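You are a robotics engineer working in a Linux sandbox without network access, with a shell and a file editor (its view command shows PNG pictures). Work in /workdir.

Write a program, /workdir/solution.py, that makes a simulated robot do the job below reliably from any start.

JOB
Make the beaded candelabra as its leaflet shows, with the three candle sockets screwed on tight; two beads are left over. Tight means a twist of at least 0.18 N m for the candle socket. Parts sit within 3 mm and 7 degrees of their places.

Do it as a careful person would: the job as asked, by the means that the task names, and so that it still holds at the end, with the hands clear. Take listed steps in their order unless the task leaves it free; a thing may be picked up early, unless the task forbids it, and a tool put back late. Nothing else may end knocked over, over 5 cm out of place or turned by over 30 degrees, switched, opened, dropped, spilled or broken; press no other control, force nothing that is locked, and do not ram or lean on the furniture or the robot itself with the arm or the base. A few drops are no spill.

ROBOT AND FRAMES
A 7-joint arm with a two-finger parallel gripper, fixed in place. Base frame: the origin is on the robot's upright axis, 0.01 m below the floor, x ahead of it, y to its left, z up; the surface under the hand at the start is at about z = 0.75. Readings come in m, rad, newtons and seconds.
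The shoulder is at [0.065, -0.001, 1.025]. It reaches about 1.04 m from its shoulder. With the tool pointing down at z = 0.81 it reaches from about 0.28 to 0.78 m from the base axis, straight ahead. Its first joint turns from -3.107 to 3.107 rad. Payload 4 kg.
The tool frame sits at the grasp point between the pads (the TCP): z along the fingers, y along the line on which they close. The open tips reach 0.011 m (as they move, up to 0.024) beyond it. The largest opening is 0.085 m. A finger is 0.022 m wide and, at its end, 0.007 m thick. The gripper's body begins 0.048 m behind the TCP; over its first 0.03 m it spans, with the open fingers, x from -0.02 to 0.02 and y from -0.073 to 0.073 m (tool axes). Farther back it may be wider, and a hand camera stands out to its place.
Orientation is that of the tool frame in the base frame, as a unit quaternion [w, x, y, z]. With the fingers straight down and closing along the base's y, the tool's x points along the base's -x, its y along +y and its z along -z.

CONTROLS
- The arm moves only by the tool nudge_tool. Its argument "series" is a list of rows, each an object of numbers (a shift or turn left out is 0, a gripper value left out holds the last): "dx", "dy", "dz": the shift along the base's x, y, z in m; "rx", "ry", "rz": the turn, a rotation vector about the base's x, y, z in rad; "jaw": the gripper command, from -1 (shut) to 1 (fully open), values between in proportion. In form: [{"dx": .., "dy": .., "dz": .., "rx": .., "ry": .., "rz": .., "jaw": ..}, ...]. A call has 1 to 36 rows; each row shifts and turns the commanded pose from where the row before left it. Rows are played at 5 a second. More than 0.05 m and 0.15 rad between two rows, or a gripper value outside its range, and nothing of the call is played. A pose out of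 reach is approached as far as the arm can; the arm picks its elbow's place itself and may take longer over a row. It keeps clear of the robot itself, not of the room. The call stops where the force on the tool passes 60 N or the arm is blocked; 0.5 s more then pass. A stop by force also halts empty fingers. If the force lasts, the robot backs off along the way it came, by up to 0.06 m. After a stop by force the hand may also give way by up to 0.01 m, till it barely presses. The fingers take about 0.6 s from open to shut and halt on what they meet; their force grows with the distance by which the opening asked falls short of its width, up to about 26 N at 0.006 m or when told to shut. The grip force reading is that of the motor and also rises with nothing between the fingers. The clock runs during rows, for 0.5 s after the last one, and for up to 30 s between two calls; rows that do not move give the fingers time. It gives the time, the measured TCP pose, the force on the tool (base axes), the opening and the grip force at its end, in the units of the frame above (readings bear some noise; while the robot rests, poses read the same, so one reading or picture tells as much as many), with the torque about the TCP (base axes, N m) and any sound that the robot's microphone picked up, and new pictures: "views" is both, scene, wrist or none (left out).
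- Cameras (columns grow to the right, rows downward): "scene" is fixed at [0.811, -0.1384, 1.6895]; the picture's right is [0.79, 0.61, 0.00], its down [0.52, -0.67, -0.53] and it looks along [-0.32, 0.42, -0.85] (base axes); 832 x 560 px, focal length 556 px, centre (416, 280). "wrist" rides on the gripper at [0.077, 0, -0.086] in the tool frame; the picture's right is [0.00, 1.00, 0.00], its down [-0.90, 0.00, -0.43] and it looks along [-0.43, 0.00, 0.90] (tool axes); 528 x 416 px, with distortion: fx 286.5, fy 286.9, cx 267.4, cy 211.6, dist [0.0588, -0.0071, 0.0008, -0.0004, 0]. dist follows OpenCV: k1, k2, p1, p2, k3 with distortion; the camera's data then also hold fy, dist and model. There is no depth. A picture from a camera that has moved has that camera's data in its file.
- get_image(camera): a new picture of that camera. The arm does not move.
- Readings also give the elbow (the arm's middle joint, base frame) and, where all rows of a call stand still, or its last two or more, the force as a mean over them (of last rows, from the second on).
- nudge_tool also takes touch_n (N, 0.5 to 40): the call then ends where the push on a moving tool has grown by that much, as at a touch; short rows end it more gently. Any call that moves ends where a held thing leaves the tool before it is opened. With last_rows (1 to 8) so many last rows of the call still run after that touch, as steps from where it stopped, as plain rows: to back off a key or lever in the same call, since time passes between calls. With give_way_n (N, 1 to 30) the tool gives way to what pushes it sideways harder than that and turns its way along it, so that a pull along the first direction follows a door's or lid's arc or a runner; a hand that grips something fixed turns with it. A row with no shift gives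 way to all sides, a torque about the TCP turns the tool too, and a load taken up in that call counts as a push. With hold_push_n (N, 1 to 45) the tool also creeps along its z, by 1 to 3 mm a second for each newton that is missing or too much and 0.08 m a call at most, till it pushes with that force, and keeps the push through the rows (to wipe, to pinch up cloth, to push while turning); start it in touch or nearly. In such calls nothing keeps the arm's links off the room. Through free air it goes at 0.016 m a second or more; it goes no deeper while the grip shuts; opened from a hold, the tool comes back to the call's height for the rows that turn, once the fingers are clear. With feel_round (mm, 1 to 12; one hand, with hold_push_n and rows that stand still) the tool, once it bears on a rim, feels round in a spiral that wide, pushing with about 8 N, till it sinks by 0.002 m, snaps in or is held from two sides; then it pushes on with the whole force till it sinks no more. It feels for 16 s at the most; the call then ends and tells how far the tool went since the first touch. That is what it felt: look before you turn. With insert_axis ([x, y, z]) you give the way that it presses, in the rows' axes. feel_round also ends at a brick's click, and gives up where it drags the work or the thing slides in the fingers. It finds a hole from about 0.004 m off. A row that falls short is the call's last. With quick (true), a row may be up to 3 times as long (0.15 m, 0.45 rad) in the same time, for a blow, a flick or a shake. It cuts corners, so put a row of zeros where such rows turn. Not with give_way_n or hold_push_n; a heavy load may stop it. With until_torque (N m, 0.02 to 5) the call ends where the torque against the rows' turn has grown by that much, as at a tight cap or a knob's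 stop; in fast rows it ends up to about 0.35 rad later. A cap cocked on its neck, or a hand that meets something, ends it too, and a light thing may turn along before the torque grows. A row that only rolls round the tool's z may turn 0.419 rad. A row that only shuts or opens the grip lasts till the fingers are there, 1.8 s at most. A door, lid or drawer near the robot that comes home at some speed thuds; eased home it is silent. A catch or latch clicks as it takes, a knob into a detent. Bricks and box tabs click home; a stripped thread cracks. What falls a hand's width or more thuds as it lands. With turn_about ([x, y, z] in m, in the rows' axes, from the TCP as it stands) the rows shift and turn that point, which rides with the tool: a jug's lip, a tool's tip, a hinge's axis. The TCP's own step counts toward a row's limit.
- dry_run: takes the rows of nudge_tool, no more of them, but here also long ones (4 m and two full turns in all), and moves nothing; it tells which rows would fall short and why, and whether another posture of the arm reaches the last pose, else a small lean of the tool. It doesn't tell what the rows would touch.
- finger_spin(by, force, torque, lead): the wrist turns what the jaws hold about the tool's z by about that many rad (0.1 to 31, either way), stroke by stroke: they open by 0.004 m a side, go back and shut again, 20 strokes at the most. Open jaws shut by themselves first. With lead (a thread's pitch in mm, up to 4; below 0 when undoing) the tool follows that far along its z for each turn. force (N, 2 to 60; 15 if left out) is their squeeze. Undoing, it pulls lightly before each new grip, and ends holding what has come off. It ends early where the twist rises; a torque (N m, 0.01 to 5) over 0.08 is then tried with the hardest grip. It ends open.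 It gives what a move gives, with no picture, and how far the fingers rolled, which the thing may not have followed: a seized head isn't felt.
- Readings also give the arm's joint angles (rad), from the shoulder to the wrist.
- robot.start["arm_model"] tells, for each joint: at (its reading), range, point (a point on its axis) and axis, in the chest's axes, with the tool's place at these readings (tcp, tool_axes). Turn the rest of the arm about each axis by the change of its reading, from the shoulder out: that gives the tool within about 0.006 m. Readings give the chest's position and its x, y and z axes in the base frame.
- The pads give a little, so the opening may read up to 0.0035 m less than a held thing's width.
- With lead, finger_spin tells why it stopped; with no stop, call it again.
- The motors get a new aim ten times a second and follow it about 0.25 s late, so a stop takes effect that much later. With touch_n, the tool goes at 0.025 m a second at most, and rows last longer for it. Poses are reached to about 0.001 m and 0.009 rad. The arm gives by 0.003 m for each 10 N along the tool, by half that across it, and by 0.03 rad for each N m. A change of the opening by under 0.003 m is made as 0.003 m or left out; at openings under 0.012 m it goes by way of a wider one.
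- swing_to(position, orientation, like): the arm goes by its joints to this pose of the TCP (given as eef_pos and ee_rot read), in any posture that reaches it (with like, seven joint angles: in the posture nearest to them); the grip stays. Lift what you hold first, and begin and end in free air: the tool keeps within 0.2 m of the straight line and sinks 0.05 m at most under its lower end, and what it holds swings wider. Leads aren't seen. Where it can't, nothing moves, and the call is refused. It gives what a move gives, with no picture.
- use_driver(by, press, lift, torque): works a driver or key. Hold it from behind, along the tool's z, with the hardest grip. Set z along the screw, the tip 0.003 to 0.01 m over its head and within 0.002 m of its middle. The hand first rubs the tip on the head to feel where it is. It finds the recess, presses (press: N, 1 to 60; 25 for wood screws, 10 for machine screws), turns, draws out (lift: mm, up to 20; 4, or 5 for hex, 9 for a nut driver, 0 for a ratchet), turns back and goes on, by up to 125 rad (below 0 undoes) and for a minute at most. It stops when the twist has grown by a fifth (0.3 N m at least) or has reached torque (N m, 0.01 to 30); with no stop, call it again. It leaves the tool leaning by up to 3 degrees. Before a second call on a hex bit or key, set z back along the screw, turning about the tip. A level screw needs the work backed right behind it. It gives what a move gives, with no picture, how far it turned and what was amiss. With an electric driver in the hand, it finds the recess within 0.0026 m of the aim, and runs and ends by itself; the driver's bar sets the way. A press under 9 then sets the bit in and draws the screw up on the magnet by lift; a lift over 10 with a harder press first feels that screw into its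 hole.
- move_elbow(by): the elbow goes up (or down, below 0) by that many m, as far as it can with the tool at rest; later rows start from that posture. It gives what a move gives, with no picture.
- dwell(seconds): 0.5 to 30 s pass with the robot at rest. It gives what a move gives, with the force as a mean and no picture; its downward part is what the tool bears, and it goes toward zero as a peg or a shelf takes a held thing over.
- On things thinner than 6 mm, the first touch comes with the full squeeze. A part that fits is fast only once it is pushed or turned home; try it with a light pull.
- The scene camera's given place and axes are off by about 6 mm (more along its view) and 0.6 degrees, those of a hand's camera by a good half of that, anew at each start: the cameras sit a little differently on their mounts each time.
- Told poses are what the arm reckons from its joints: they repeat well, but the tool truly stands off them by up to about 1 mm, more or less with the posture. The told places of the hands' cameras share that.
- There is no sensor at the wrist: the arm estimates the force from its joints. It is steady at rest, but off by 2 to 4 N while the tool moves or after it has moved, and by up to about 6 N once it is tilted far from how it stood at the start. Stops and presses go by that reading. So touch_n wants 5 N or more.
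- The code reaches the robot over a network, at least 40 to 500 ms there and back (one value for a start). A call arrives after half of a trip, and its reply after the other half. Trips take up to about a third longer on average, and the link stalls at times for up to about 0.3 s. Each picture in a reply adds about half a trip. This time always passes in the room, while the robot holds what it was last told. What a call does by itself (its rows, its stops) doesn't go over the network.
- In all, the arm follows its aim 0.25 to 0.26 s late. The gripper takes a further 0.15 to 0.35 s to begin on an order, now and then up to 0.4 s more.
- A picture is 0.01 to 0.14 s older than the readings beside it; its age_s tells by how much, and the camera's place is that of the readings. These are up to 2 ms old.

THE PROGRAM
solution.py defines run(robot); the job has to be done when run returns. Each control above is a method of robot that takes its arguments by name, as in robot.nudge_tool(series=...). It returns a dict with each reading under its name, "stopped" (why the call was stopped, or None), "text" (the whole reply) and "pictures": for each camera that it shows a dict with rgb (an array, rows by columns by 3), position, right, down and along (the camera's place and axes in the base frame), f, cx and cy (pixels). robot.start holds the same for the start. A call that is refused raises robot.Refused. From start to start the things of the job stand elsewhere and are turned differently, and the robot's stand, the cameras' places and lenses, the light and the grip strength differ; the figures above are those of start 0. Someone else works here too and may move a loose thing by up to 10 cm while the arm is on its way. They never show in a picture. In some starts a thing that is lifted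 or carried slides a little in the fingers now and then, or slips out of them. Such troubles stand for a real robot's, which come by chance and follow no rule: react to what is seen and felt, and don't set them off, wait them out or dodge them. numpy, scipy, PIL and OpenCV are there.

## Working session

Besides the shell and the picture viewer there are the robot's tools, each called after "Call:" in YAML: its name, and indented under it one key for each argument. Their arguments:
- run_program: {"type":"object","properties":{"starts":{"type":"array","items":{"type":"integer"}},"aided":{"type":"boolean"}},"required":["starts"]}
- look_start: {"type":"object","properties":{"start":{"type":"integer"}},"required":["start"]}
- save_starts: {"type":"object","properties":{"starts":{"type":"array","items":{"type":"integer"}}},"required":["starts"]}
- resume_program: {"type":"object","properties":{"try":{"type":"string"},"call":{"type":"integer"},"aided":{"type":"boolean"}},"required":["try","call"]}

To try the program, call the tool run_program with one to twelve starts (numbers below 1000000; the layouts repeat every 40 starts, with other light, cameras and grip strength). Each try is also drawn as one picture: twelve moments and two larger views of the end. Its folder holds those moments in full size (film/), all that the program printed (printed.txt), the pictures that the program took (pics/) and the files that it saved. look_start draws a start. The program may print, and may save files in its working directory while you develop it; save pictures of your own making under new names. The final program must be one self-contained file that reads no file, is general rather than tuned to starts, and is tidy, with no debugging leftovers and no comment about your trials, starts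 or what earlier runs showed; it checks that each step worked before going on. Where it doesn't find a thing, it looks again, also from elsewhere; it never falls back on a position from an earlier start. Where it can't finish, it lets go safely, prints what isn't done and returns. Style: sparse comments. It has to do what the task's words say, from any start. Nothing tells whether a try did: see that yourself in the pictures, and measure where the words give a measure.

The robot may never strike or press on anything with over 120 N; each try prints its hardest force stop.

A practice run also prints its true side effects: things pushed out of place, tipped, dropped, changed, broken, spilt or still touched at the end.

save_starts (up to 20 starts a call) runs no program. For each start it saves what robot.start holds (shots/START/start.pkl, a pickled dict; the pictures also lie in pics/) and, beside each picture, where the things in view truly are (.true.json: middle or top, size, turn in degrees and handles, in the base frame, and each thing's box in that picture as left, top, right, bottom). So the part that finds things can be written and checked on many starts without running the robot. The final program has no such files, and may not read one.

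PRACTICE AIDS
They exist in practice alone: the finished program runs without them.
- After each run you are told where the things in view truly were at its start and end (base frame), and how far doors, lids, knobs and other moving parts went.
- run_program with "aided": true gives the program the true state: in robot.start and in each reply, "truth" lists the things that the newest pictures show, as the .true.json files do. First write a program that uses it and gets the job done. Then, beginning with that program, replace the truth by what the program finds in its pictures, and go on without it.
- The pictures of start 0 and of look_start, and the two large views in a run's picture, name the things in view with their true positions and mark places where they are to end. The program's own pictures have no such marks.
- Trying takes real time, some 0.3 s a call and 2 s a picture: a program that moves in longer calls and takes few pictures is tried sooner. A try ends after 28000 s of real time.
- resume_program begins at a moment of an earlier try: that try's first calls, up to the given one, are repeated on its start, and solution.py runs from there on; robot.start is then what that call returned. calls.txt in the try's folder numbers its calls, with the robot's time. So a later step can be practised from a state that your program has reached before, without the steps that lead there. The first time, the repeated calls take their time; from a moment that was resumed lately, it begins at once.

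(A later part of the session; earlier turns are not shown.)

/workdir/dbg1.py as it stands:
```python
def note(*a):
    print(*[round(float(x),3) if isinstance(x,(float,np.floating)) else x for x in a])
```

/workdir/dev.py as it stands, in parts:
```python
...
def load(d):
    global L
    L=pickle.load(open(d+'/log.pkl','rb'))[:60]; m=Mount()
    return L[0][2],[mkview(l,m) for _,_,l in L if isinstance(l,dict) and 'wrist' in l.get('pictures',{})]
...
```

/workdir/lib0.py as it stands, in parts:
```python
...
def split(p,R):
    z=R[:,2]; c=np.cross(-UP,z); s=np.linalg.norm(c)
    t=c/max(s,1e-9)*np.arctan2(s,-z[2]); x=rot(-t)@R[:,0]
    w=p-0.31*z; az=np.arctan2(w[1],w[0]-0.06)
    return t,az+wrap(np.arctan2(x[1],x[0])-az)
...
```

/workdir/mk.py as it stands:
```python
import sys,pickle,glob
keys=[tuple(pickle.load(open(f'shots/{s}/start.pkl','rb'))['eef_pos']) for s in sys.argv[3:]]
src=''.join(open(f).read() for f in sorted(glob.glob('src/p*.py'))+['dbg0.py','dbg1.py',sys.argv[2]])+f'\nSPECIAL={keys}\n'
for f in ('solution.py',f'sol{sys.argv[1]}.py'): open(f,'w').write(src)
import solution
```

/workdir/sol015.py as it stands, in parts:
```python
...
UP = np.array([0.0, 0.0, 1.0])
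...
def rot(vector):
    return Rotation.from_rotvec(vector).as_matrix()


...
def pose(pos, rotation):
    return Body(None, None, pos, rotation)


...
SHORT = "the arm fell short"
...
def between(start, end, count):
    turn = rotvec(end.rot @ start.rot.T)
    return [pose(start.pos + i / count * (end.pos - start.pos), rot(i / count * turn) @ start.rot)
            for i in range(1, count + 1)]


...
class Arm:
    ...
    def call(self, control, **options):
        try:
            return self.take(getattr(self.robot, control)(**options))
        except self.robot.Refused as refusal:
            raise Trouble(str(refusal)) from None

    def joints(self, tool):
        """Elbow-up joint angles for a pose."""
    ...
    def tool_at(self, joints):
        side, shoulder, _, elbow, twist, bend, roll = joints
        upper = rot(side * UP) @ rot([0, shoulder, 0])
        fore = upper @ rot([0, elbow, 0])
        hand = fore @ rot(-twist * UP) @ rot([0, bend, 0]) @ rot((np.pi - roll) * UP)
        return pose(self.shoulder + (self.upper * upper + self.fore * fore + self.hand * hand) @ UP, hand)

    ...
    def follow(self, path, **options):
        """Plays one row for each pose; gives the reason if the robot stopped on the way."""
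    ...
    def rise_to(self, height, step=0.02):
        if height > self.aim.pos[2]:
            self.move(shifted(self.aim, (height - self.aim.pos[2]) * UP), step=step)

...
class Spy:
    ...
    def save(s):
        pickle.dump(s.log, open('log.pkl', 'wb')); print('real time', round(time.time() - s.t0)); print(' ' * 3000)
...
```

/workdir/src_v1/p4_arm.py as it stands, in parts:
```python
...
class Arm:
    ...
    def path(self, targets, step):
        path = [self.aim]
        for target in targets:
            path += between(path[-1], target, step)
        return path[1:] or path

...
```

```bash
cd /workdir && cat > slim.py <<'E'
import pickle,glob,os
for f in sorted(glob.glob('runs/*/log.pkl')):
    o=f.replace('log.pkl','slim.pkl')
    if not os.path.exists(o):
        L=pickle.load(open(f,'rb'))
        try: pickle.dump([(n,k,{a:b for a,b in l.items() if a!='pictures'} if isinstance(l,dict) else l) for n,k,l in L],open(o,'wb'))
        except Exception as e: print(f,e)
E
python slim.py; python - <<'E'
import pickle,glob,numpy as np,cv2
np.set_printoptions(suppress=True,precision=3,linewidth=200)
im=np.full((700,700,3),255,'u1'); R=[]
for f in sorted(glob.glob('runs/*/slim.pkl')):
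    last=None
    for i,(n,k,l) in enumerate(pickle.load(open(f,'rb'))):
        if not isinstance(l,dict) or 'elbow' not in l: continue
        e=np.array(l['elbow']); b='body' in l.get('text',''); R.append((e[0],f[5:-9],i,e,np.array(l['joint angles'])))
        cv2.circle(im,(int(150+e[0]*1000),int(400-e[1]*1000)),4 if b else 1,(0,0,255) if b else (120,0,0),-1)
        if b and (last is None or abs(e-last).max()>.003): print(f[5:-9],i,n,e,np.array(l['joint angles']),l['eef_pos'],[x for x in l['text'].split('\n') if 'body' in x][0][:90]); last=e
R.sort(key=lambda r:r[0]); seen=set()
for r in R:
    if r[1] not in seen and len(seen)<12: seen.add(r[1]); print(r[1:])
cv2.line(im,(150,0),(150,700),(0,150,0)); cv2.line(im,(215,0),(215,700),(0,200,200)); cv2.line(im,(0,400),(700,400),(0,150,0)); cv2.imwrite('v/a.png',im)
E
```

```text
runs/003_start1/log.pkl too many values to unpack (expected 3)
runs/004_start1/log.pkl too many values to unpack (expected 3)
runs/005_start1/log.pkl too many values to unpack (expected 3)
013_start14 637 nudge_tool [-0.047  0.259  1.339] [ 1.995  0.716  1.011  1.309  0.024  1.147 -0.997] [0.2982, 0.5207, 1.0453] out of reach, approached as far as the arm can: row 15 (row 15: the arm would meet the rob
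013_start14 688 nudge_tool [-0.042  0.248  1.349] [ 1.988  0.679  0.885  1.299  0.143  1.152 -1.194] [0.2777, 0.5327, 1.0489] out of reach, approached as far as the arm can: row 16 (row 16: the arm would meet the rob
015_start12 395 nudge_tool [0.036 0.136 1.423] [ 1.794  0.321  0.78   1.627 -0.028  1.297 -1.625] [0.2507, 0.3538, 1.03] stopped in row 1: the arm was blocked (arm near the robot's body); the commanded pose is n
('013_start16', 150, array([-0.064,  0.382,  1.152]), array([ 1.897,  1.262,  0.112,  0.972,  0.716,  1.41 , -2.304]))
('011_start2', 217, array([-0.047,  0.289,  1.311]), array([ 1.95 ,  0.813,  0.756,  1.22 ,  0.086,  0.878, -1.084]))
('013_start14', 637, array([-0.047,  0.259,  1.339]), array([ 1.995,  0.716,  1.011,  1.309,  0.024,  1.147, -0.997]))
('015_start7', 176, array([-0.025,  0.343,  1.253]), array([ 1.831,  0.993,  0.417,  1.276,  0.476,  0.733, -1.585]))
('014_start26', 11, array([-0.022, -0.263,  1.343]), array([ 1.223, -0.73 ,  1.705,  1.717,  0.248,  0.805,  0.792]))
('014_start34', 84, array([-0.012, -0.127,  1.42 ]), array([ 0.99 , -0.368,  1.239,  2.185,  0.344,  0.414,  0.058]))
('011_start32', 342, array([-0.009,  0.294,  1.318]), array([ 1.826,  0.789,  0.937,  1.733, -0.74 ,  1.011, -0.354]))
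('010_start34', 5, array([-0.008, -0.095,  1.429]), array([ 0.867, -0.295,  1.216,  2.173,  0.03 ,  0.415,  0.391]))
('015_start37', 7, array([-0.006, -0.03 ,  1.439]), array([ 0.325, -0.182,  0.726,  2.222, -0.312,  0.415,  0.63 ]))
('010_start23', 7, array([-0.005, -0.143,  1.415]), array([ 1.082, -0.396,  1.283,  2.157,  0.312,  0.442,  0.145]))
('015_start3', 233, array([-0.002,  0.295,  1.319]), array([ 1.801,  0.787,  0.705,  1.527, -0.565,  1.035, -0.496]))
('015_start12', 52, array([0.002, 0.301, 1.314]), array([ 1.784,  0.805,  0.691,  1.491, -0.557,  1.045, -0.567]))
```

View /workdir/v/a.png

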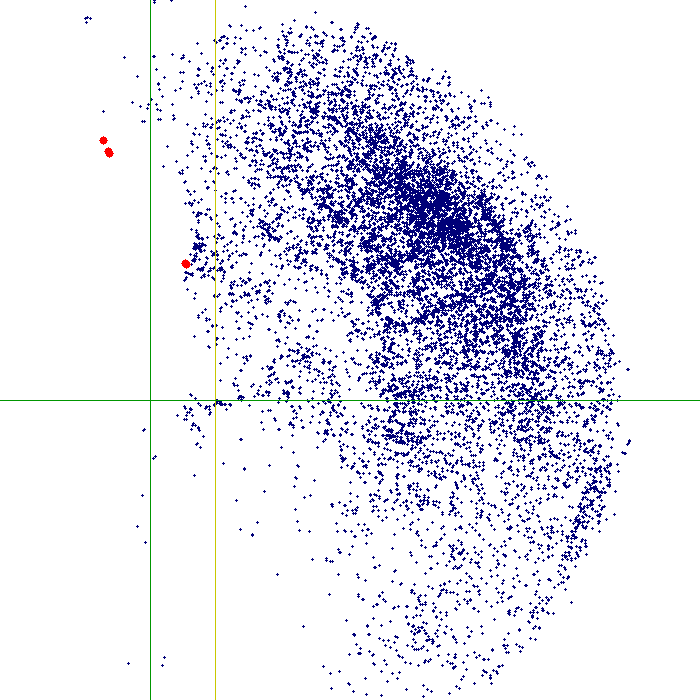

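View /workdir/runs/015_start12/film.png

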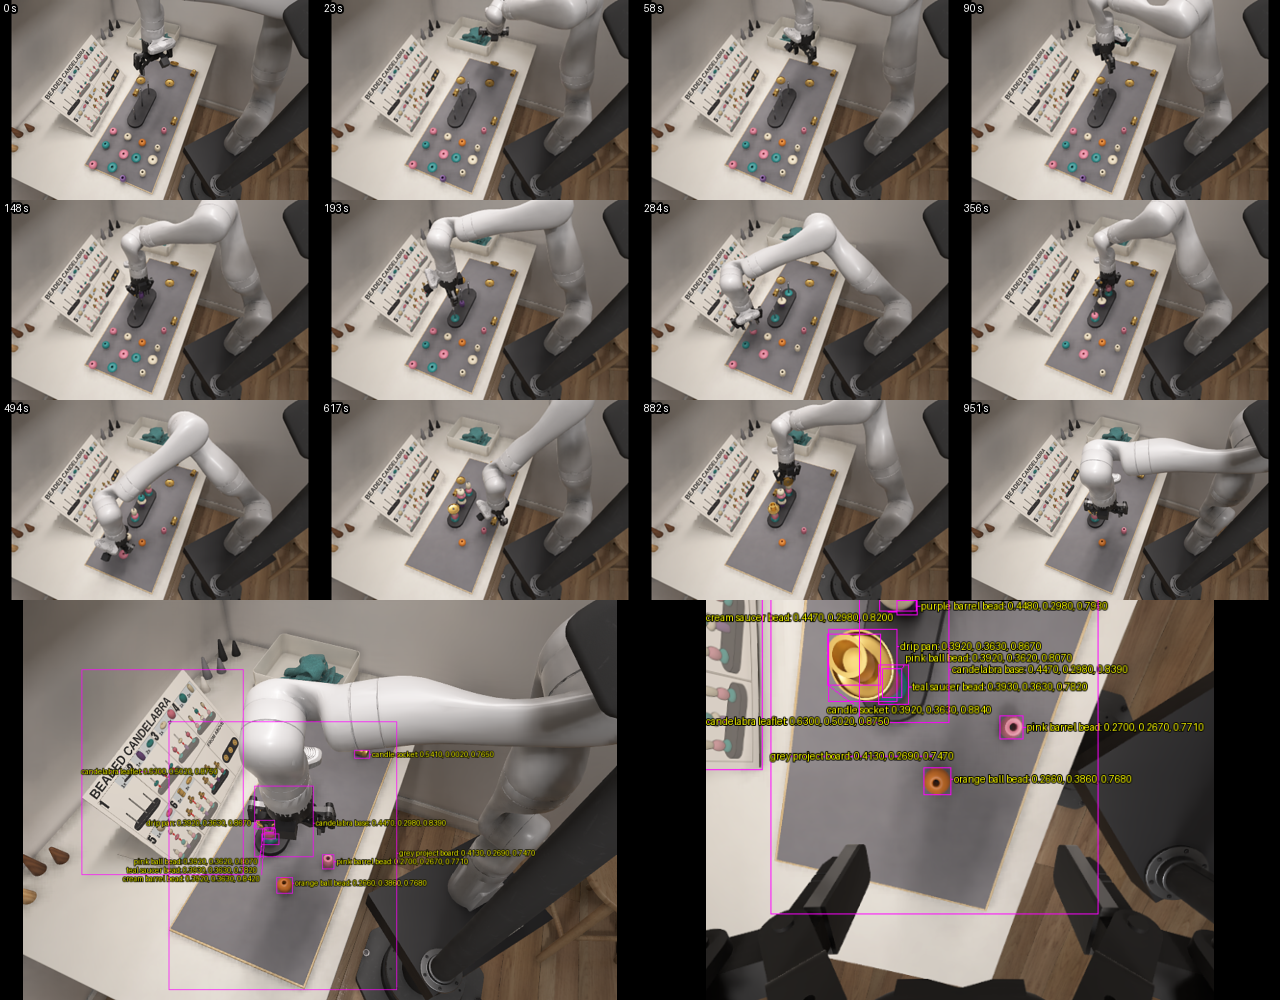

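```bash
cd /workdir; cat > exp5.py <<'E'
def run(r):
    robot=Spy(r); robot.cut=140; arm=Arm(robot)
    def q(tag): print('Q',tag,np.round(arm.reply['joint angles'],2),arm.reply['elbow'],arm.tool.pos)
    def swing(tool,like):
        try: arm.call("swing_to", position=tool.pos.tolist(), like=list(map(float,like)), orientation=np.roll(Rotation.from_matrix(tool.rot).as_quat(), 1).tolist())
        except Trouble as t: print('Q refused',t)
        arm.aim=arm.tool
    arm.rise_to(1.15)
    for J in ([1.0,.27,0,1.5,.1,1.3,0.],[1.2,.6,0,1.15,.1,1.2,0.],[.9,0.,0,2.,.1,.7,0.]):
      for how in ('elbow','swing','roll'):
        T=arm.tool_at(J); swing(T,J); q('home')
        for i in range(7):
            a=arm.aim; R=rot(.06*UP); t=pose(arm.shoulder+R@(a.pos-arm.shoulder),rot(-.4*UP)@a.rot)
            s=arm.follow(between(a,t,4))
            if s: q(s[:60])
            if s and s is not SHORT: break
        q('end')
        if how=='elbow': arm.call('move_elbow',by=.2)
        if how=='swing': swing(arm.tool,arm.joints(arm.tool))
        if how=='roll': arm.follow(between(arm.aim,pose(arm.aim.pos,rot(.4*UP)@arm.aim.rot),4))
        q(how)
    robot.save()
E
python mk.py 016 exp5.py
```

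```text
(no output)
```

Call:
run_program:
  starts: [12]
  aided: true

```text
start 12: the program ran to its end; ended at 190 s after 82 calls; force stops 0; side effects: none; picture: runs/016_start12/film.png
truly, at the start (base frame, m): teal saucer bead middle [0.226, 0.55, 0.76], turned -50.0 degrees; pink ball bead middle [0.384, 0.484, 0.768], turned -50.0 degrees; cream barrel bead middle [0.138, 0.444, 0.771], turned -129.0 degrees; drip pan middle [0.623, 0.226, 0.758], turned 143.0 degrees; purple barrel bead middle [0.156, 0.526, 0.771], turned 159.0 degrees; cream saucer bead middle [0.172, 0.378, 0.76], turned -120.0 degrees; teal ball bead middle [0.335, 0.54, 0.768], turned -50.0 degrees; pink saucer bead middle [0.258, 0.483, 0.76], turned -39.0 degrees; cream ball bead middle [0.325, 0.434, 0.768], turned -50.0 degrees; drip pan middle [0.653, -0.02, 0.756], turned 43.0 degrees; teal saucer bead middle [0.216, 0.44, 0.76], turned -50.0 degrees; pink ball bead middle [0.273, 0.62, 0.768], turned 139.0 degrees; cream barrel bead middle [0.207, 0.336, 0.771], turned -50.0 degrees; drip pan middle [0.527, 0.087, 0.758], turned 68.0 degrees; candle socket middle [0.296, 0.194, 0.765], turned 37.0 degrees; candle socket middle [0.55, 0.289, 0.765], turned 41.0 degrees
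truly, at the end (base frame, m): teal saucer bead middle [0.226, 0.55, 0.76], turned -50.0 degrees; pink ball bead middle [0.384, 0.484, 0.768], turned -50.0 degrees; cream barrel bead middle [0.138, 0.444, 0.771], turned -129.0 degrees; purple barrel bead middle [0.156, 0.526, 0.771], turned 159.0 degrees; cream saucer bead middle [0.172, 0.378, 0.76], turned -120.0 degrees; teal ball bead middle [0.335, 0.54, 0.768], turned -50.0 degrees; pink saucer bead middle [0.258, 0.483, 0.76], turned -39.0 degrees; cream ball bead middle [0.325, 0.434, 0.768], turned -50.0 degrees; drip pan middle [0.653, -0.02, 0.756], turned 43.0 degrees; teal saucer bead middle [0.216, 0.44, 0.76], turned -50.0 degrees; pink ball bead middle [0.273, 0.62, 0.768], turned 139.0 degrees; cream barrel bead middle [0.207, 0.336, 0.771], turned -50.0 degrees; candle socket middle [0.296, 0.194, 0.765], turned 37.0 degrees; orange ball bead middle [0.266, 0.386, 0.768], turned -50.0 degrees; pink barrel bead middle [0.27, 0.267, 0.771], turned -50.0 degrees; candelabra base middle [0.448, 0.298, 0.839], turned -50.0 degrees
```

```bash
cd /workdir; grep "^Q" runs/016_start12/printed.txt | cut -c1-170
```

```text
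Q home [ 0.99  0.27 -0.01  1.5   0.11  1.3   0.  ] [0.1269, 0.0919, 1.4299] [0.324 0.357 1.06 ]
Q end [ 1.57  0.39  0.43  1.35 -0.24  1.52 -2.92] [0.0661, 0.163, 1.4131] [0.155 0.433 1.061]
Q elbow [ 1.57  0.39  0.43  1.35 -0.24  1.52 -2.91] [0.0661, 0.163, 1.4131] [0.155 0.433 1.061]
Q home [1.   0.27 0.01 1.5  0.1  1.3  0.  ] [0.125, 0.0909, 1.4301] [0.324 0.357 1.061]
Q end [ 1.58  0.39  0.45  1.36 -0.24  1.52 -2.91] [0.0641, 0.1621, 1.4129] [0.156 0.433 1.061]
Q swing [ 1.29  0.38  0.01  1.35 -0.09  1.49 -3.05] [0.107, 0.1471, 1.416] [0.156 0.433 1.061]
Q home [1.01 0.27 0.02 1.5  0.09 1.3  0.  ] [0.1239, 0.0911, 1.431] [0.324 0.356 1.061]
Q end [ 1.58  0.39  0.45  1.36 -0.25  1.52 -2.91] [0.064, 0.1628, 1.413] [0.156 0.433 1.061]
Q roll [ 1.54  0.41  0.36  1.32 -0.19  1.55 -2.56] [0.071, 0.1691, 1.4101] [0.156 0.433 1.061]
Q home [ 1.18  0.61 -0.02  1.14  0.11  1.21 -0.01] [0.1553, 0.2188, 1.371] [0.306 0.555 1.014]
Q end [ 1.58  1.03  0.4   0.32 -0.44  2.02 -3.06] [0.061, 0.3611, 1.2412] [0.059 0.607 1.014]
Q elbow [ 1.58  1.03  0.39  0.32 -0.43  2.02 -3.06] [0.0619, 0.3609, 1.241] [0.059 0.607 1.013]
Q home [ 1.17  0.6  -0.04  1.15  0.13  1.2  -0.01] [0.157, 0.217, 1.3718] [0.306 0.554 1.014]
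Q end [ 1.58  1.02  0.38  0.32 -0.41  2.02 -3.06] [0.062, 0.361, 1.242] [0.059 0.606 1.014]
Q swing [ 1.58  1.02  0.37  0.32 -0.41  2.01 -3.07] [0.062, 0.361, 1.242] [0.059 0.607 1.014]
Q home [ 1.18  0.6  -0.03  1.14  0.12  1.21 -0.01] [0.1563, 0.219, 1.3711] [0.307 0.554 1.013]
Q end [ 1.58  1.03  0.42  0.3  -0.46  2.03 -3.06] [0.061, 0.363, 1.2372] [0.059 0.607 1.012]
Q roll [ 1.56  1.06 -0.04  0.23  0.01  2.06 -2.75] [0.07, 0.3679, 1.229] [0.059 0.606 1.012]
Q home [ 0.87  0.   -0.02  2.    0.09  0.7   0.01] [0.0651, -0.003, 1.4463] [0.336 0.315 1.036]
Q end [ 1.35  0.62  0.24  1.14 -0.16  1.85 -2.97] [0.1199, 0.2371, 1.3669] [0.183 0.401 1.035]
Q elbow [ 1.34  0.62  0.23  1.14 -0.16  1.85 -2.97] [0.1199, 0.2371, 1.3669] [0.183 0.401 1.035]
Q home [ 0.86  0.   -0.04  2.    0.1   0.7  -0.  ] [0.0639, -0.0041, 1.4458] [0.335 0.315 1.036]
Q end [ 1.35  0.61  0.24  1.14 -0.15  1.85 -2.97] [0.1191, 0.237, 1.3679] [0.184 0.401 1.036]
Q swing [ 1.24  0.61  0.03  1.13 -0.07  1.84 -3.06] [0.143, 0.2269, 1.3692] [0.184 0.4   1.037]
Q home [ 0.8   0.   -0.09  2.    0.1   0.7  -0.  ] [0.0649, -0.0031, 1.4459] [0.336 0.316 1.036]
Q end [ 1.33  0.61  0.2   1.14 -0.14  1.85 -2.98] [0.1232, 0.2351, 1.3681] [0.183 0.401 1.036]
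Q roll [ 1.39  0.61  0.13  1.14  0.02  1.84 -2.7 ] [0.1088, 0.2371, 1.3691] [0.182 0.401 1.036]
```

```bash
cd /workdir && ls && wc -l src/*.py && cat src/p4_arm.py
```

```text
cal1.pkl
cal2.pkl
cases
cs.py
dbg0.py
dbg1.py
dev.py
ed.py
exp0.py
exp1.py
exp2.py
exp3.py
exp4.py
exp5.py
lib0.py
mats.pkl
mk.py
mont.py
pic.py
pics
replay.py
runs
shots
slim.py
sm.sh
sol014.py
sol015.py
sol016.py
solution.py
src
src_v1
src_v2
start0
t1.py
t10.py
t11.py
t12.py
t13.py
t14.py
t15.py
t16.py
t17.py
t18.py
t19.py
t2.py
t20.py
t21.py
t22.py
t3.py
t4.py
t5.py
t6.py
t7.py
t8.py
t9.py
v
   52 src/p1_geom.py
  150 src/p2_model.py
  219 src/p3_vision.py
  175 src/p4_arm.py
  268 src/p5_find.py
  244 src/p6_plan.py
  424 src/p7_job.py
 1532 total

# ---------------------------------------------------------------- the arm

FULL_OPEN = 0.085
SHORT = "the arm fell short"


class Trouble(Exception):
    pass


def downward(yaw, pitch=0.0):
    """Tool pointing down with its camera towards yaw; pitch swings the fingers to the camera's side."""
    return rot([0, 0, yaw]) @ np.diag([1.0, -1.0, -1.0]) @ rot([0, pitch, 0])


def stride(start, end, step):
    return max(norm(end.pos - start.pos) / step, norm(rotvec(end.rot @ start.rot.T)) / 0.149)


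def between(start, end, count):
    turn = rotvec(end.rot @ start.rot.T)
    return [pose(start.pos + i / count * (end.pos - start.pos), rot(i / count * turn) @ start.rot)
            for i in range(1, count + 1)]


def paced(poses, step):
    """Evenly spaced poses along the way through these, one for each row of a move."""
    fine = poses[:1]
    for tool in poses[1:]:
        fine += between(fine[-1], tool, int(20 * stride(fine[-1], tool, step)) + 1)
    covered = np.cumsum([0] + [stride(a, b, step) for a, b in zip(fine, fine[1:])])
    marks = np.linspace(0, covered[-1], int(covered[-1] / 0.95) + 2)[1:-1]
    return [fine[i] for i in np.searchsorted(covered, marks)] + poses[-1:]


class Arm:
    def __init__(self, robot):
        self.robot, self.mount = robot, Mount()
        model = robot.start["arm_model"]
        joints = np.array(model["point"])
        self.shoulder = np.r_[joints[0, :2], joints[1, 2]] + robot.start["chest position"]
        self.upper, self.fore = norm(joints[3] - joints[1]), norm(joints[5] - joints[3])
        self.hand = norm(model["tcp"] - joints[5])
        self.take(robot.start)
        self.aim, self.adrift = self.tool, False

    def take(self, reply):
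        self.reply, self.width = reply, reply["grip_width"]
        self.tool = pose(reply["eef_pos"], Rotation.from_quat(np.roll(reply["ee_rot"], -1)).as_matrix())
        return reply["stopped"]

    def call(self, control, **options):
        try:
            return self.take(getattr(self.robot, control)(**options))
        except self.robot.Refused as refusal:
            raise Trouble(str(refusal)) from None

    def joints(self, tool):
        """Elbow-up joint angles for a pose."""
        wrist = tool.pos - self.hand * tool.axis - self.shoulder
        a, b = self.upper, self.fore
        span = np.clip(norm(wrist), a - b + 1e-6, a + b - 1e-6)
        out = heading(yaw_of(wrist))
        shoulder = angle(wrist, UP) - np.arccos((a * a + span * span - b * b) / (2 * a * span))
        elbow = np.arccos((span * span - a * a - b * b) / (2 * a * b))
        forearm = np.sin(shoulder + elbow) * out + np.cos(shoulder + elbow) * UP
        level, hinge = np.cross(UP, out), unit(np.cross(forearm, tool.axis))
        twist = -np.arctan2(np.cross(level, hinge) @ forearm, level @ hinge)
        roll = np.arctan2(hinge @ tool.rot[:, 0], -hinge @ tool.rot[:, 1])
        return np.array([yaw_of(wrist), shoulder, 0.0, elbow, twist, angle(forearm, tool.axis), roll])

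    def tool_at(self, joints):
        side, shoulder, _, elbow, twist, bend, roll = joints
        upper = rot(side * UP) @ rot([0, shoulder, 0])
        fore = upper @ rot([0, elbow, 0])
        hand = fore @ rot(-twist * UP) @ rot([0, bend, 0]) @ rot((np.pi - roll) * UP)
        return pose(self.shoulder + (self.upper * upper + self.fore * fore + self.hand * hand) @ UP, hand)

    def strain(self, tool):
        """How far a pose lies beyond the arm's easy range, about in rad."""
        _, shoulder, _, elbow, twist, bend, roll = self.joints(tool)
        out = self.upper * np.sin(shoulder) + self.fore * np.sin(shoulder + elbow)
        return max(0, 3 * (0.19 - out), 0.37 - elbow, elbow - 2.35, abs(twist) - 1.35, 0.3 - bend, bend - 1.92,
                   abs(roll) - 2.7)

    def reaches(self, tool):
        return self.strain(tool) == 0

    def sweep(self, start, end, count):
        """Poses from start to end with all joints turning evenly, so that they stay in range."""
        first, last = self.joints(start), self.joints(end)
        roll = self.reply["joint angles"][6]
        first[6] = roll + wrap(first[6] - roll)
        return [start] + [self.tool_at(joints) for joints in np.linspace(first, last, count)[1:-1]] + [end]

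    def follow(self, path, **options):
        """Plays one row for each pose; gives the reason if the robot stopped on the way."""
        start = self.aim
        rows = [dict(zip(("dx", "dy", "dz", "rx", "ry", "rz"),
                         np.r_[b.pos - a.pos, rotvec(b.rot @ a.rot.T)].round(7).tolist()))
                for a, b in zip([start] + path, path)]
        stopped = self.call("nudge_tool", series=rows, **options)
        self.aim = path[-1]
        short = not stopped and ("out of reach" in self.reply["text"] or stride(self.tool, self.aim, 0.02) > 0.5)
        if stopped and "on the row's line" in stopped:
            way = unit(self.aim.pos - start.pos)
            self.aim = shifted(self.aim, way * ((self.tool.pos - self.aim.pos) @ way))
        elif stopped or short or self.adrift:
            self.aim = self.tool
        self.adrift = short
        return SHORT if short else stopped

    def move(self, *targets, step=0.045):
        """Goes through the targets in stretches, between which the elbow is kept from drifting aside."""
        path, setbacks = list(targets), 0
        while self.aim is not targets[-1]:
            path = paced([self.aim, *(path or targets[-1:])], step)
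            turned = np.abs([self.joints(tool) for tool in path[:34]] - self.joints(self.aim))[:, :6].max(1)
            stretch = path[:np.searchsorted(np.maximum.accumulate(turned), 0.6) + 2]
            stopped = self.follow(stretch)
            setbacks += stopped is SHORT
            if stopped and (stopped is not SHORT or setbacks > 3):
                raise Trouble(stopped)
            path = path[np.argmin([stride(self.aim, tool, step) for tool in stretch]) + 1:]
            self.raise_elbow()

    def feel(self, target, step, touch=6):
        """Moves straight on until the target or a touch; tells whether it touched."""
        count = min(int(stride(self.aim, target, step)) + 1, 36)
        stopped = self.follow(between(self.aim, target, count), touch_n=touch)
        if stopped and "force" not in stopped:
            raise Trouble(stopped)
        return bool(stopped)

    def rise_to(self, height, step=0.02):
        if height > self.aim.pos[2]:
            self.move(shifted(self.aim, (height - self.aim.pos[2]) * UP), step=step)

    def corrected(self, target):
        """The aim that makes up for most of the arm's present sag."""
        turn = rot(0.6 * rotvec(self.aim.rot @ self.tool.rot.T))
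        return pose(target.pos + 0.8 * (self.aim.pos - self.tool.pos), turn @ target.rot)

    def raise_elbow(self):
        top = self.shoulder[2] + self.upper * np.cos(self.joints(self.tool)[1])
        if self.reply["elbow"][2] < top - 0.009:
            stopped = self.call("move_elbow", by=0.2)
            if stopped:
                self.aim = self.tool
                raise Trouble(stopped)

    def unwind(self, height):
        """Goes back to the usual posture, at this height, where the arm has left it."""
        if np.abs(self.joints(self.aim) - self.reply["joint angles"])[:6].max() > 1.2:
            with suppress(Trouble):
                self.rise_to(height)
                tool = pose(self.aim.pos, downward(yaw_of(self.aim.pos - self.shoulder)))
                self.call("swing_to", position=tool.pos.tolist(), like=self.joints(tool).tolist(),
                          orientation=np.roll(Rotation.from_matrix(tool.rot).as_quat(), 1).tolist())
                self.aim = self.tool

    def grip(self, opening):
        self.call("nudge_tool", series=[{"jaw": float(np.clip(2 * opening / FULL_OPEN - 1, -1, 1))}])

    def spin(self, **options):
        stopped = self.call("finger_spin", **options)
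        self.aim = self.tool
        return stopped

    def view(self):
        self.call("nudge_tool", series=[{"dx": 0.0}], views="wrist")
        return View(self.reply["pictures"]["wrist"], self.mount, self.tool, self.width)
```

```bash
cd /workdir && cat src/p7_job.py
```

```text
# ---------------------------------------------------------------- the job

TABLE_HEIGHT, THREAD_PITCH, TIGHT, SEATED, ATTEMPTS = 0.75, 1.25, 0.35, 0.003, 8
PALM = 0.043

# offsets in mm, in the tool's x and y, at which a bore is tried on its rod
SEARCH = [(0, 0), (1.1, 0), (-1.1, 0), (0, 1.1), (0, -1.1), (2.2, 0), (-2.2, 0)]

# tool poses over the mat: x, y, z, yaw and pitch; the first three face the leaflet
TOUR = [(-0.24, 0.0, 0.3, -0.35, 0.7), (0.0, 0.0, 0.3, 0.0, 0.7), (0.24, 0.0, 0.3, 0.25, 0.7),
        (0.34, 0.0, 0.26, -1.2, 0.65), (0.35, -0.07, 0.28, -1.3, 0.2), (0.24, -0.17, 0.25, -2.7, 0.0),
        (0.12, 0.06, 0.29, 0.2, 0.2), (-0.17, -0.07, 0.28, -1.3, 0.2), (-0.25, 0.06, 0.23, -0.4, 0.0),
        (-0.42, -0.01, 0.23, 1.2, 0.0), (-0.32, -0.1, 0.27, 2.5, 0.0), (0.17, -0.01, 0.26, 1.1, 0.0)]


class Impossible(Exception):
    pass


class Job:
    def __init__(self, robot):
        self.robot, self.arm, self.space = robot, Arm(robot), None
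        self.held, self.origin, self.grip = None, None, None
        self.done, self.attempt, self.spares, self.slips = 0, 0, {}, 0

    # ---- moving about

    def travel(self, target):
        self.arm.unwind(self.space.mat.pos[2] + 0.33)
        self.arm.move(*self.space.route(target, self.arm.width), target)

    def open_to(self, opening):
        if abs(self.arm.width - opening) > 0.002:
            self.arm.grip(opening)

    def view(self):
        view = self.arm.view()
        view.hide(self.space.candelabra()[1:])
        return view

    def look_from(self, tool):
        self.travel(tool)
        return self.view()

    def back_off(self):
        self.arm.move(shifted(self.arm.aim, -HOVER * self.arm.aim.axis), step=0.016)

    def rod_tip(self, rod):
        return self.space.base.world([ROD_PITCH * (rod - 1), 0, ROD_TOPS[rod]])

    def rod_yaw(self, rod):
        """A turn of the hand that keeps both its fingers and its camera off the other rods."""
        bearing, square = yaw_of(self.rod_tip(rod) - self.arm.shoulder), yaw_of(self.space.base.rot[:, 0])
        return min(square + np.pi / 4 + np.arange(4) * np.pi / 2, key=lambda yaw: abs(wrap(yaw - bearing)))

    # ---- getting to know the table

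    def locate_mat(self):
        arm = self.arm
        views = [View(self.robot.start["pictures"]["scene"], Mount()), arm.view()]
        arm.rise_to(TABLE_HEIGHT + 0.36)
        for bearing in (0.6, 0.0, -0.6, 1.2, None):
            mat = find_mat(views, TABLE_HEIGHT)
            if mat:
                self.space = Space(arm, mat)
                return
            if bearing is not None:
                arm.move(pose(0.48 * heading(bearing) + arm.aim.pos * UP, downward(bearing, 0.5)))
                views.append(arm.view())
        raise Impossible("the mat is not to be seen")

    def tour(self, round_number):
        mat, views = self.space.mat, []
        sway = np.sin(2.4 * round_number)
        for x, y, z, yaw, pitch in TOUR:
            place = mat.world([x * (1 + 0.4 * abs(sway)), y - 0.03 * abs(sway), z])
            tool = self.space.within_reach(pose(place, downward(yaw_of(mat.rot[:, 1]) + yaw + 0.3 * sway, pitch)))
            if tool:
                self.travel(tool)
                self.open_to(FULL_OPEN)
                views.append(self.arm.view())
        return views

    def learn_table(self, views):
        space, mat = self.space, self.space.mat
        balance(views, mat)
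        level = [0.02, 0.02, 0.02, FIXED, FIXED, 0.05]
        adjust([mat], views, [16, 8, 4], level)
        adjust([mat], views, [6, 4, 2], level, calibrate=True)
        space.furniture = [thing for thing in (find_leaflet(views[:3], mat), find_tray(views, mat)) if thing]

    def calibrate(self, views):
        space = self.space
        for view in views:
            view.hide([])
        beads = [part for part in space.loose if standing(part) and part.colour != "gold"]
        adjust(beads + [space.base, space.mat], views, [3, 2, 2], [0.003] * 3 + [FIXED, FIXED, 0.02], calibrate=True)
        space.mat.pos[2] = np.median([bead.pos[2] - bead.shape.height / 2 for bead in beads] + [space.base.pos[2]])
        note("calibrated", self.arm.mount.offset * 1000, space.mat.pos, space.base.pos)

    def survey(self):
        """Looks the table over, from other places each time, until all parts are found.

        Gives how far above its seat the next part is, if it is on its rod already."""
        space, views, gap = self.space, [], None
        first = space.base is None
        for round_number in range(3):
            views = self.tour(round_number) + views[:len(TOUR)]
            if first:
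                self.learn_table(views)
            base = find_base(views, space.mat, space.threaded)
            if base is None:
                continue
            space.base = base
            if not first and self.done < len(STEPS):
                gap = self.gap_in(self.sight_rods())
                space.threaded = SEATS[:self.done] + ([] if gap is None else [shifted(SEATS[self.done], gap * UP)])
            kit = Counter([seat.kind for seat in SEATS[len(space.threaded):]] + SPARE)
            for view in views:
                view.hide(space.candelabra()[1:])
            space.loose = find_parts(kit, views, space.mat, space.floor(), space.furniture + space.candelabra(),
                                     0.12 + 0.1 * round_number)
            if first:
                self.calibrate(views)
            if len(space.loose) == sum(kit.values()) and not (first and len(space.furniture) < 2):
                break
        if base is None:
            raise Impossible("the base is not to be seen")
        if not self.slips:
            self.spares |= {part.kind: part.copy() for part in space.loose if part.kind in SPARE and standing(part)}
        if first:
            self.sight_rods()
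        return gap

    def sight_rods(self):
        """Measures the base from over each rod, with the hand turned both ways so that its errors cancel."""
        space, views = self.space, []
        for side, rod in zip((1, 1, 1, -1, -1, -1), (2, 1, 0, 0, 1, 2)):
            place = self.rod_tip(rod) + (ROD_TOPS[1] - ROD_TOPS[rod] + 0.07) * UP
            tool = space.within_reach(pose(place, downward(self.rod_yaw(1) + side * np.pi / 2)))
            views += [self.look_from(tool)] if tool else []
        before = space.base.copy()
        adjust([space.base], views, [6, 3, 2], [0.003, 0.003, 0.001, FIXED, FIXED, 0.02])
        note("sighted", (space.base.pos - before.pos) * 1000, [round(support(space.base, [v]), 2) for v in views])
        if not views or support(space.base, views) < 0.4:
            raise Trouble("the base is no longer where it was")
        return views

    # ---- picking

    def inspect(self, part):
        """Takes a close look at both ends of a part that doesn't stand upright."""
        side = heading(yaw_of(part.axis))
        views = [self.look_from(self.space.outlook(part.pos, unit(end * side - UP))) for end in (1, -1)]
        self.confirm(part, views)
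        return views

    def confirm(self, part, views):
        """Brings the part's pose up to date, and makes sure that it and its neighbours are still there."""
        seen = recognise(part.shape, part.colour, part.pos, views, self.space.floor())
        note("confirm", part, (seen.pos - part.pos) * 1000, seen.axis, [round(support(seen, [v], 1.5), 2) for v in views])
        if min(support(seen, views, 1.5), support(seen, views[-1:], 1.5)) < 0.3:
            raise Trouble(f"the {part} is no longer where it was")
        if part.colour != "gold" and not standing(seen) and seen.axis @ part.axis < 0:
            seen = flipped(seen)
        part.pos, part.rot = seen.pos, rot(arc(part.axis, seen.axis)) @ part.rot
        for other in self.space.loose:
            if presence(other, views[-1]) < 0.3: note("presence", other, presence(other, views[-1]))
            if self.attempt < 2 and other is not part and presence(other, views[-1]) < 0.05:
                raise Trouble(f"the {other} is no longer where it was")

    def close_on(self, part, tool, width):
        arm = self.arm
        arm.move(shifted(tool, -0.04 * tool.axis), step=0.012)
        if arm.feel(arm.corrected(tool), 0.005, touch=8) and norm(arm.tool.pos - tool.pos) > 0.002:
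            raise Trouble(f"the fingers met something on the way to the {part}")
        opening = arm.width
        arm.grip(0)
        if abs(arm.width - width + 0.001) > 0.004:
            arm.grip(opening)
            raise Trouble(f"the fingers did not close on the {part}")

    def pick(self, part, grip, views):
        """Checks the part's place from above the grip and takes it; False if it needs a new plan."""
        arm, planned = self.arm, part.copy()
        hover = shifted(grip.tool, -HOVER * grip.tool.axis)
        if not views:
            views = [self.look_from(self.space.outlook(part.pos, (part.pos - hover.world(CAMERA)) * [-1, -1, 1]))]
        self.open_to(min(grip.opening, arm.width))
        self.travel(hover)
        self.open_to(grip.opening)
        self.confirm(part, views + [self.view()])
        shift = part.pos - planned.pos
        if norm(shift) > 0.004 or angle(part.axis, planned.axis) > 0.15:
            return False
        self.close_on(part, shifted(grip.tool, shift * [1, 1, 0.5]), grip.width)
        if grip.rest is None:
            before = part.copy()
            adjust([part], [self.view()], [6, 3, 2], [0.002, 0.002, FIXED, FIXED, FIXED, FIXED])
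            note("closed", (arm.tool.local(part.pos)) * 1000, arm.tool.local(before.pos) * 1000)
        self.held, self.origin, self.grip = arm.tool.relative(part), part, grip._replace(tool=arm.tool)
        self.held.pos[1] = 0
        self.space.loose.remove(part)
        return True

    def carry(self, target, *onward):
        self.arm.move(*self.space.haul(target, self.held), *onward, step=0.018)

    def set_down(self, rest):
        arm = self.arm
        tool = rest.carry(self.held.relative(pose(np.zeros(3), np.eye(3))))
        self.carry(shifted(tool, SKIM * UP))
        arm.feel(arm.corrected(shifted(tool, -0.001 * UP)), 0.002)
        arm.grip(self.grip.opening)
        self.held = None
        if tilt(rest) < 0.1 or rest.shape in (PAN, SAUCER):
            rest = resting(rest.shape, rest.colour, rest.pos, UP, self.space.floor())
        self.space.loose.append(rest)
        self.back_off()
        return rest

    def handle(self, part, direct=True):
        """Takes a part, and sets it down again unless the grip can thread it; gives it as it is then."""
        space = self.space
        views = [] if standing(part) else self.inspect(part)
        grip = space.plan(part, direct)
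        if grip is None:
            raise Trouble(f"the {part} cannot be reached")
        note("plan", part, space.mat.local(part.pos), grip.tool.axis, grip.opening, grip.room, grip.rest and (space.mat.local(grip.rest.pos), round(tilt(grip.rest), 2)))
        return self.set_down(grip.rest) if self.pick(part, grip, views) and grip.rest else part

    def fetch(self, kind):
        """Ends holding such a part from above, with its bore along the tool."""
        space = self.space
        parts = sorted((part for part in space.loose if part.kind == kind), key=lambda part: norm(part.pos[:2]))
        if not parts:
            raise Impossible(f"no {kind[0]} {kind[1].name} is to be seen")
        part = next((part for part in parts[:-1] if space.plan(part)), parts[-1])
        for _ in range(8):
            part = self.handle(part)
            if self.held:
                return
        raise Trouble(f"the {part} would not stand upright")

    def bring_forward(self):
        for part in list(self.space.loose):
            if self.attempt < 3 and part.kind not in SPARE and self.space.gets_shut_in(part):
                self.handle(part, direct=False)

    def free_hand(self):
        """Puts back whatever is held and lifts the hand clear."""
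        arm = self.arm
        if self.held:
            arm.grip(0)
            if arm.width > self.grip.width - 0.006:
                self.set_down(self.origin)
            else:
                self.held, self.slips = None, self.slips + 1
                arm.grip(0.02)
        arm.rise_to(min(arm.aim.pos[2] + HOVER, self.space.mat.pos[2] + CRUISE + 0.02))

    # ---- building

    def gap_in(self, views):
        base, seat = self.space.base, SEATS[self.done]
        for view in views:
            view.hide([base.carry(part) for part in SEATS[:self.done] if part.pos[0] != seat.pos[0]])
        return seat_gap(base.carry(seat), self.rod_tip(STEPS[self.done][0])[2], views)

    def check_seat(self):
        """Makes sure that the next part has come down to its place, from all sides if one look leaves doubt."""
        def seated(views):
            gap = self.gap_in(views)
            return gap is not None and -2 * SEATED < gap < SEATED

        if SEATS[self.done].shape is SOCKET or not seated([self.arm.view()]):
            self.open_to(FULL_OPEN)
            if not seated(self.sight_rods()):
                raise Trouble(f"the {SEATS[self.done]} is not in its place")

    def over_rod(self, rod, gap):
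        """The tool pose that holds the part upright with the mouth of its bore this far over the rod."""
        rotation = downward(self.rod_yaw(rod))
        rotation = rot(arc(rotation @ self.held.axis, UP)) @ rotation
        mouth = self.held.world([0, 0, -self.held.shape.height / 2])
        return pose(self.rod_tip(rod) + gap * UP - rotation @ mouth, rotation)

    def check_aim(self, rod):
        """Makes sure that neither the held part nor the base has shifted."""
        view, base = self.arm.view(), self.space.base.copy()
        if self.arm.width < self.grip.width - 0.006 or (self.attempt < 3 and not sits_true(self.held, view)):
            raise Trouble(f"the {self.held} has slid in the fingers")
        view.hide(self.space.candelabra()[1:] + [view.tool.carry(self.held)])
        adjust([base], [view], [6, 3, 2], [0.003, 0.003, FIXED, FIXED, FIXED, 0.02])
        shift = base.world(self.space.base.local(self.rod_tip(rod))) - self.rod_tip(rod)
        note("rod", shift * 1000, support(base, [view], 1.5))
        if norm(shift) > 0.004 or support(base, [view], 1.5) < 0.3:
            raise Trouble("the base is no longer where it was")

    def enter(self, rod):
        """Brings the bore onto the rod, trying round about where it meets the tip."""
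        arm, level = self.arm, self.over_rod(rod, 0)
        for dx, dy in SEARCH:
            arm.move(arm.corrected(shifted(level, level.rot @ [dx, dy, -3] / 1000)), step=0.007)
            err = level.local(arm.tool.pos) * 1000
            touched = arm.feel(shifted(arm.aim, -0.012 * UP), 0.0016)
            note("enter", (dx, dy), touched, err, (level.pos[2] - arm.tool.pos[2]) * 1000)
            if arm.tool.pos[2] < level.pos[2] - 0.0035:
                return
            arm.rise_to(level.pos[2] + 0.012, step=0.005)
        raise Trouble(f"the {self.held} would not go on its rod")

    def take_on_rod(self, rod, gap):
        """Grips the next part where it has stuck on its rod."""
        part = shifted(self.space.base.carry(SEATS[self.done]), gap * UP)
        tool = pose(part.pos + 0.015 * UP, downward(self.rod_yaw(rod)))
        if tool.pos[2] < self.rod_tip(rod)[2] - PALM:
            raise Trouble(f"the {part} is stuck out of the fingers' reach")
        self.travel(pose(self.rod_tip(rod) + 0.07 * UP, tool.rot))
        self.open_to(2 * part.shape.radius + 0.012)
        self.close_on(part, tool, 2 * part.shape.radius)
        if part.shape is SOCKET and gap > SEATED:
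            self.arm.spin(by=-12, lead=-THREAD_PITCH, torque=2 * TIGHT)
            self.arm.grip(0)
            self.arm.feel(shifted(self.arm.aim, -0.012 * UP), 0.0016)

    def slide_on(self, rod, shape, way):
        """Leads a part down its rod as far as the palm allows, and lets it go."""
        arm = self.arm
        lowest = max(arm.tool.pos[2] - way + 0.001, self.rod_tip(rod)[2] - PALM)
        for touch in (8, 12):
            if arm.tool.pos[2] > lowest + 0.003:
                arm.feel(shifted(arm.aim, (lowest - arm.tool.pos[2]) * UP), 0.005, touch)
        arm.grip(2 * shape.radius + 0.011)
        self.held = None

    def screw_on(self):
        self.held = None
        for _ in range(4):
            stopped = self.arm.spin(by=20, lead=THREAD_PITCH, torque=TIGHT) or ""
            reached = re.search(r"([\d.]+) N m", stopped)
            if "rose to the torque" in stopped or (reached and float(reached[1]) > 0.75 * TIGHT):
                return
        raise Trouble("the socket does not come tight")

    def mount_next(self):
        (rod, colour, shape), space = STEPS[self.done], self.space
        gap = None
        if self.attempt or not self.done:
            gap = self.survey()
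            self.bring_forward()
        if gap is None:
            self.fetch((colour, shape))
            self.carry(self.over_rod(rod, 0.03), self.over_rod(rod, 0.015))
            self.check_aim(rod)
            self.enter(rod)
            gap = (self.arm.tool.world(self.held.pos) - space.base.world(SEATS[self.done].pos))[2]
        elif shape is SOCKET or gap > SEATED:
            self.take_on_rod(rod, gap)
        else:
            return
        space.threaded = SEATS[:self.done + 1]
        if shape is SOCKET:
            self.screw_on()
        else:
            self.slide_on(rod, shape, gap)
        self.arm.rise_to(self.rod_tip(rod)[2] + 0.08)
        self.check_seat()

    def restore_spares(self):
        """Stands a left-over bead back in its place if a falling part has upset it."""
        space = self.space
        if self.attempt:
            self.survey()
        for part in list(space.loose):
            home = self.spares.get(part.kind)
            if home and (tilt(part) > 0.4 or norm(part.pos - home.pos) > 0.04):
                self.fetch(part.kind)
                rest = self.set_down(next(space.rests(self.origin, self.grip, 0, [home.pos]), self.origin))
                self.inspect(rest)
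                if not standing(rest):
                    raise Trouble(f"the {rest} fell over")

    def persist(self, step):
        for self.attempt in range(ATTEMPTS):
            try:
                if self.attempt:
                    self.free_hand()
                return step()
            except Trouble as trouble:
                print(f"Trying again: {trouble}")
        raise Impossible("a step failed again and again")

    def build(self):
        self.locate_mat()
        while self.done < len(STEPS):
            note("=====", STEPS[self.done][0], SEATS[self.done])
            self.persist(self.mount_next)
            self.done += 1
        self.persist(self.restore_spares)

    def stand_clear(self):
        arm = self.arm
        with suppress(Trouble):
            self.free_hand()
        with suppress(Trouble):
            if self.held:
                arm.feel(shifted(arm.aim, (self.space.mat.pos[2] - arm.aim.pos[2]) * UP), 0.005)
                arm.grip(self.grip.opening)
            arm.rise_to(self.space.mat.pos[2] + CRUISE + 0.04)


def run(robot):
    job = Job(robot)
    try:
        job.build()
        print("The candelabra is built and its three sockets are tight.")
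    except (Impossible, Trouble) as reason:
        left = [f"{colour} {shape.name} on rod {rod + 1}" for rod, colour, shape in STEPS[job.done:]]
        print(f"Stopped: {reason}. Not done: {', '.join(left) or 'putting a left-over bead back'}.")
    if job.space:
        job.stand_clear()
```

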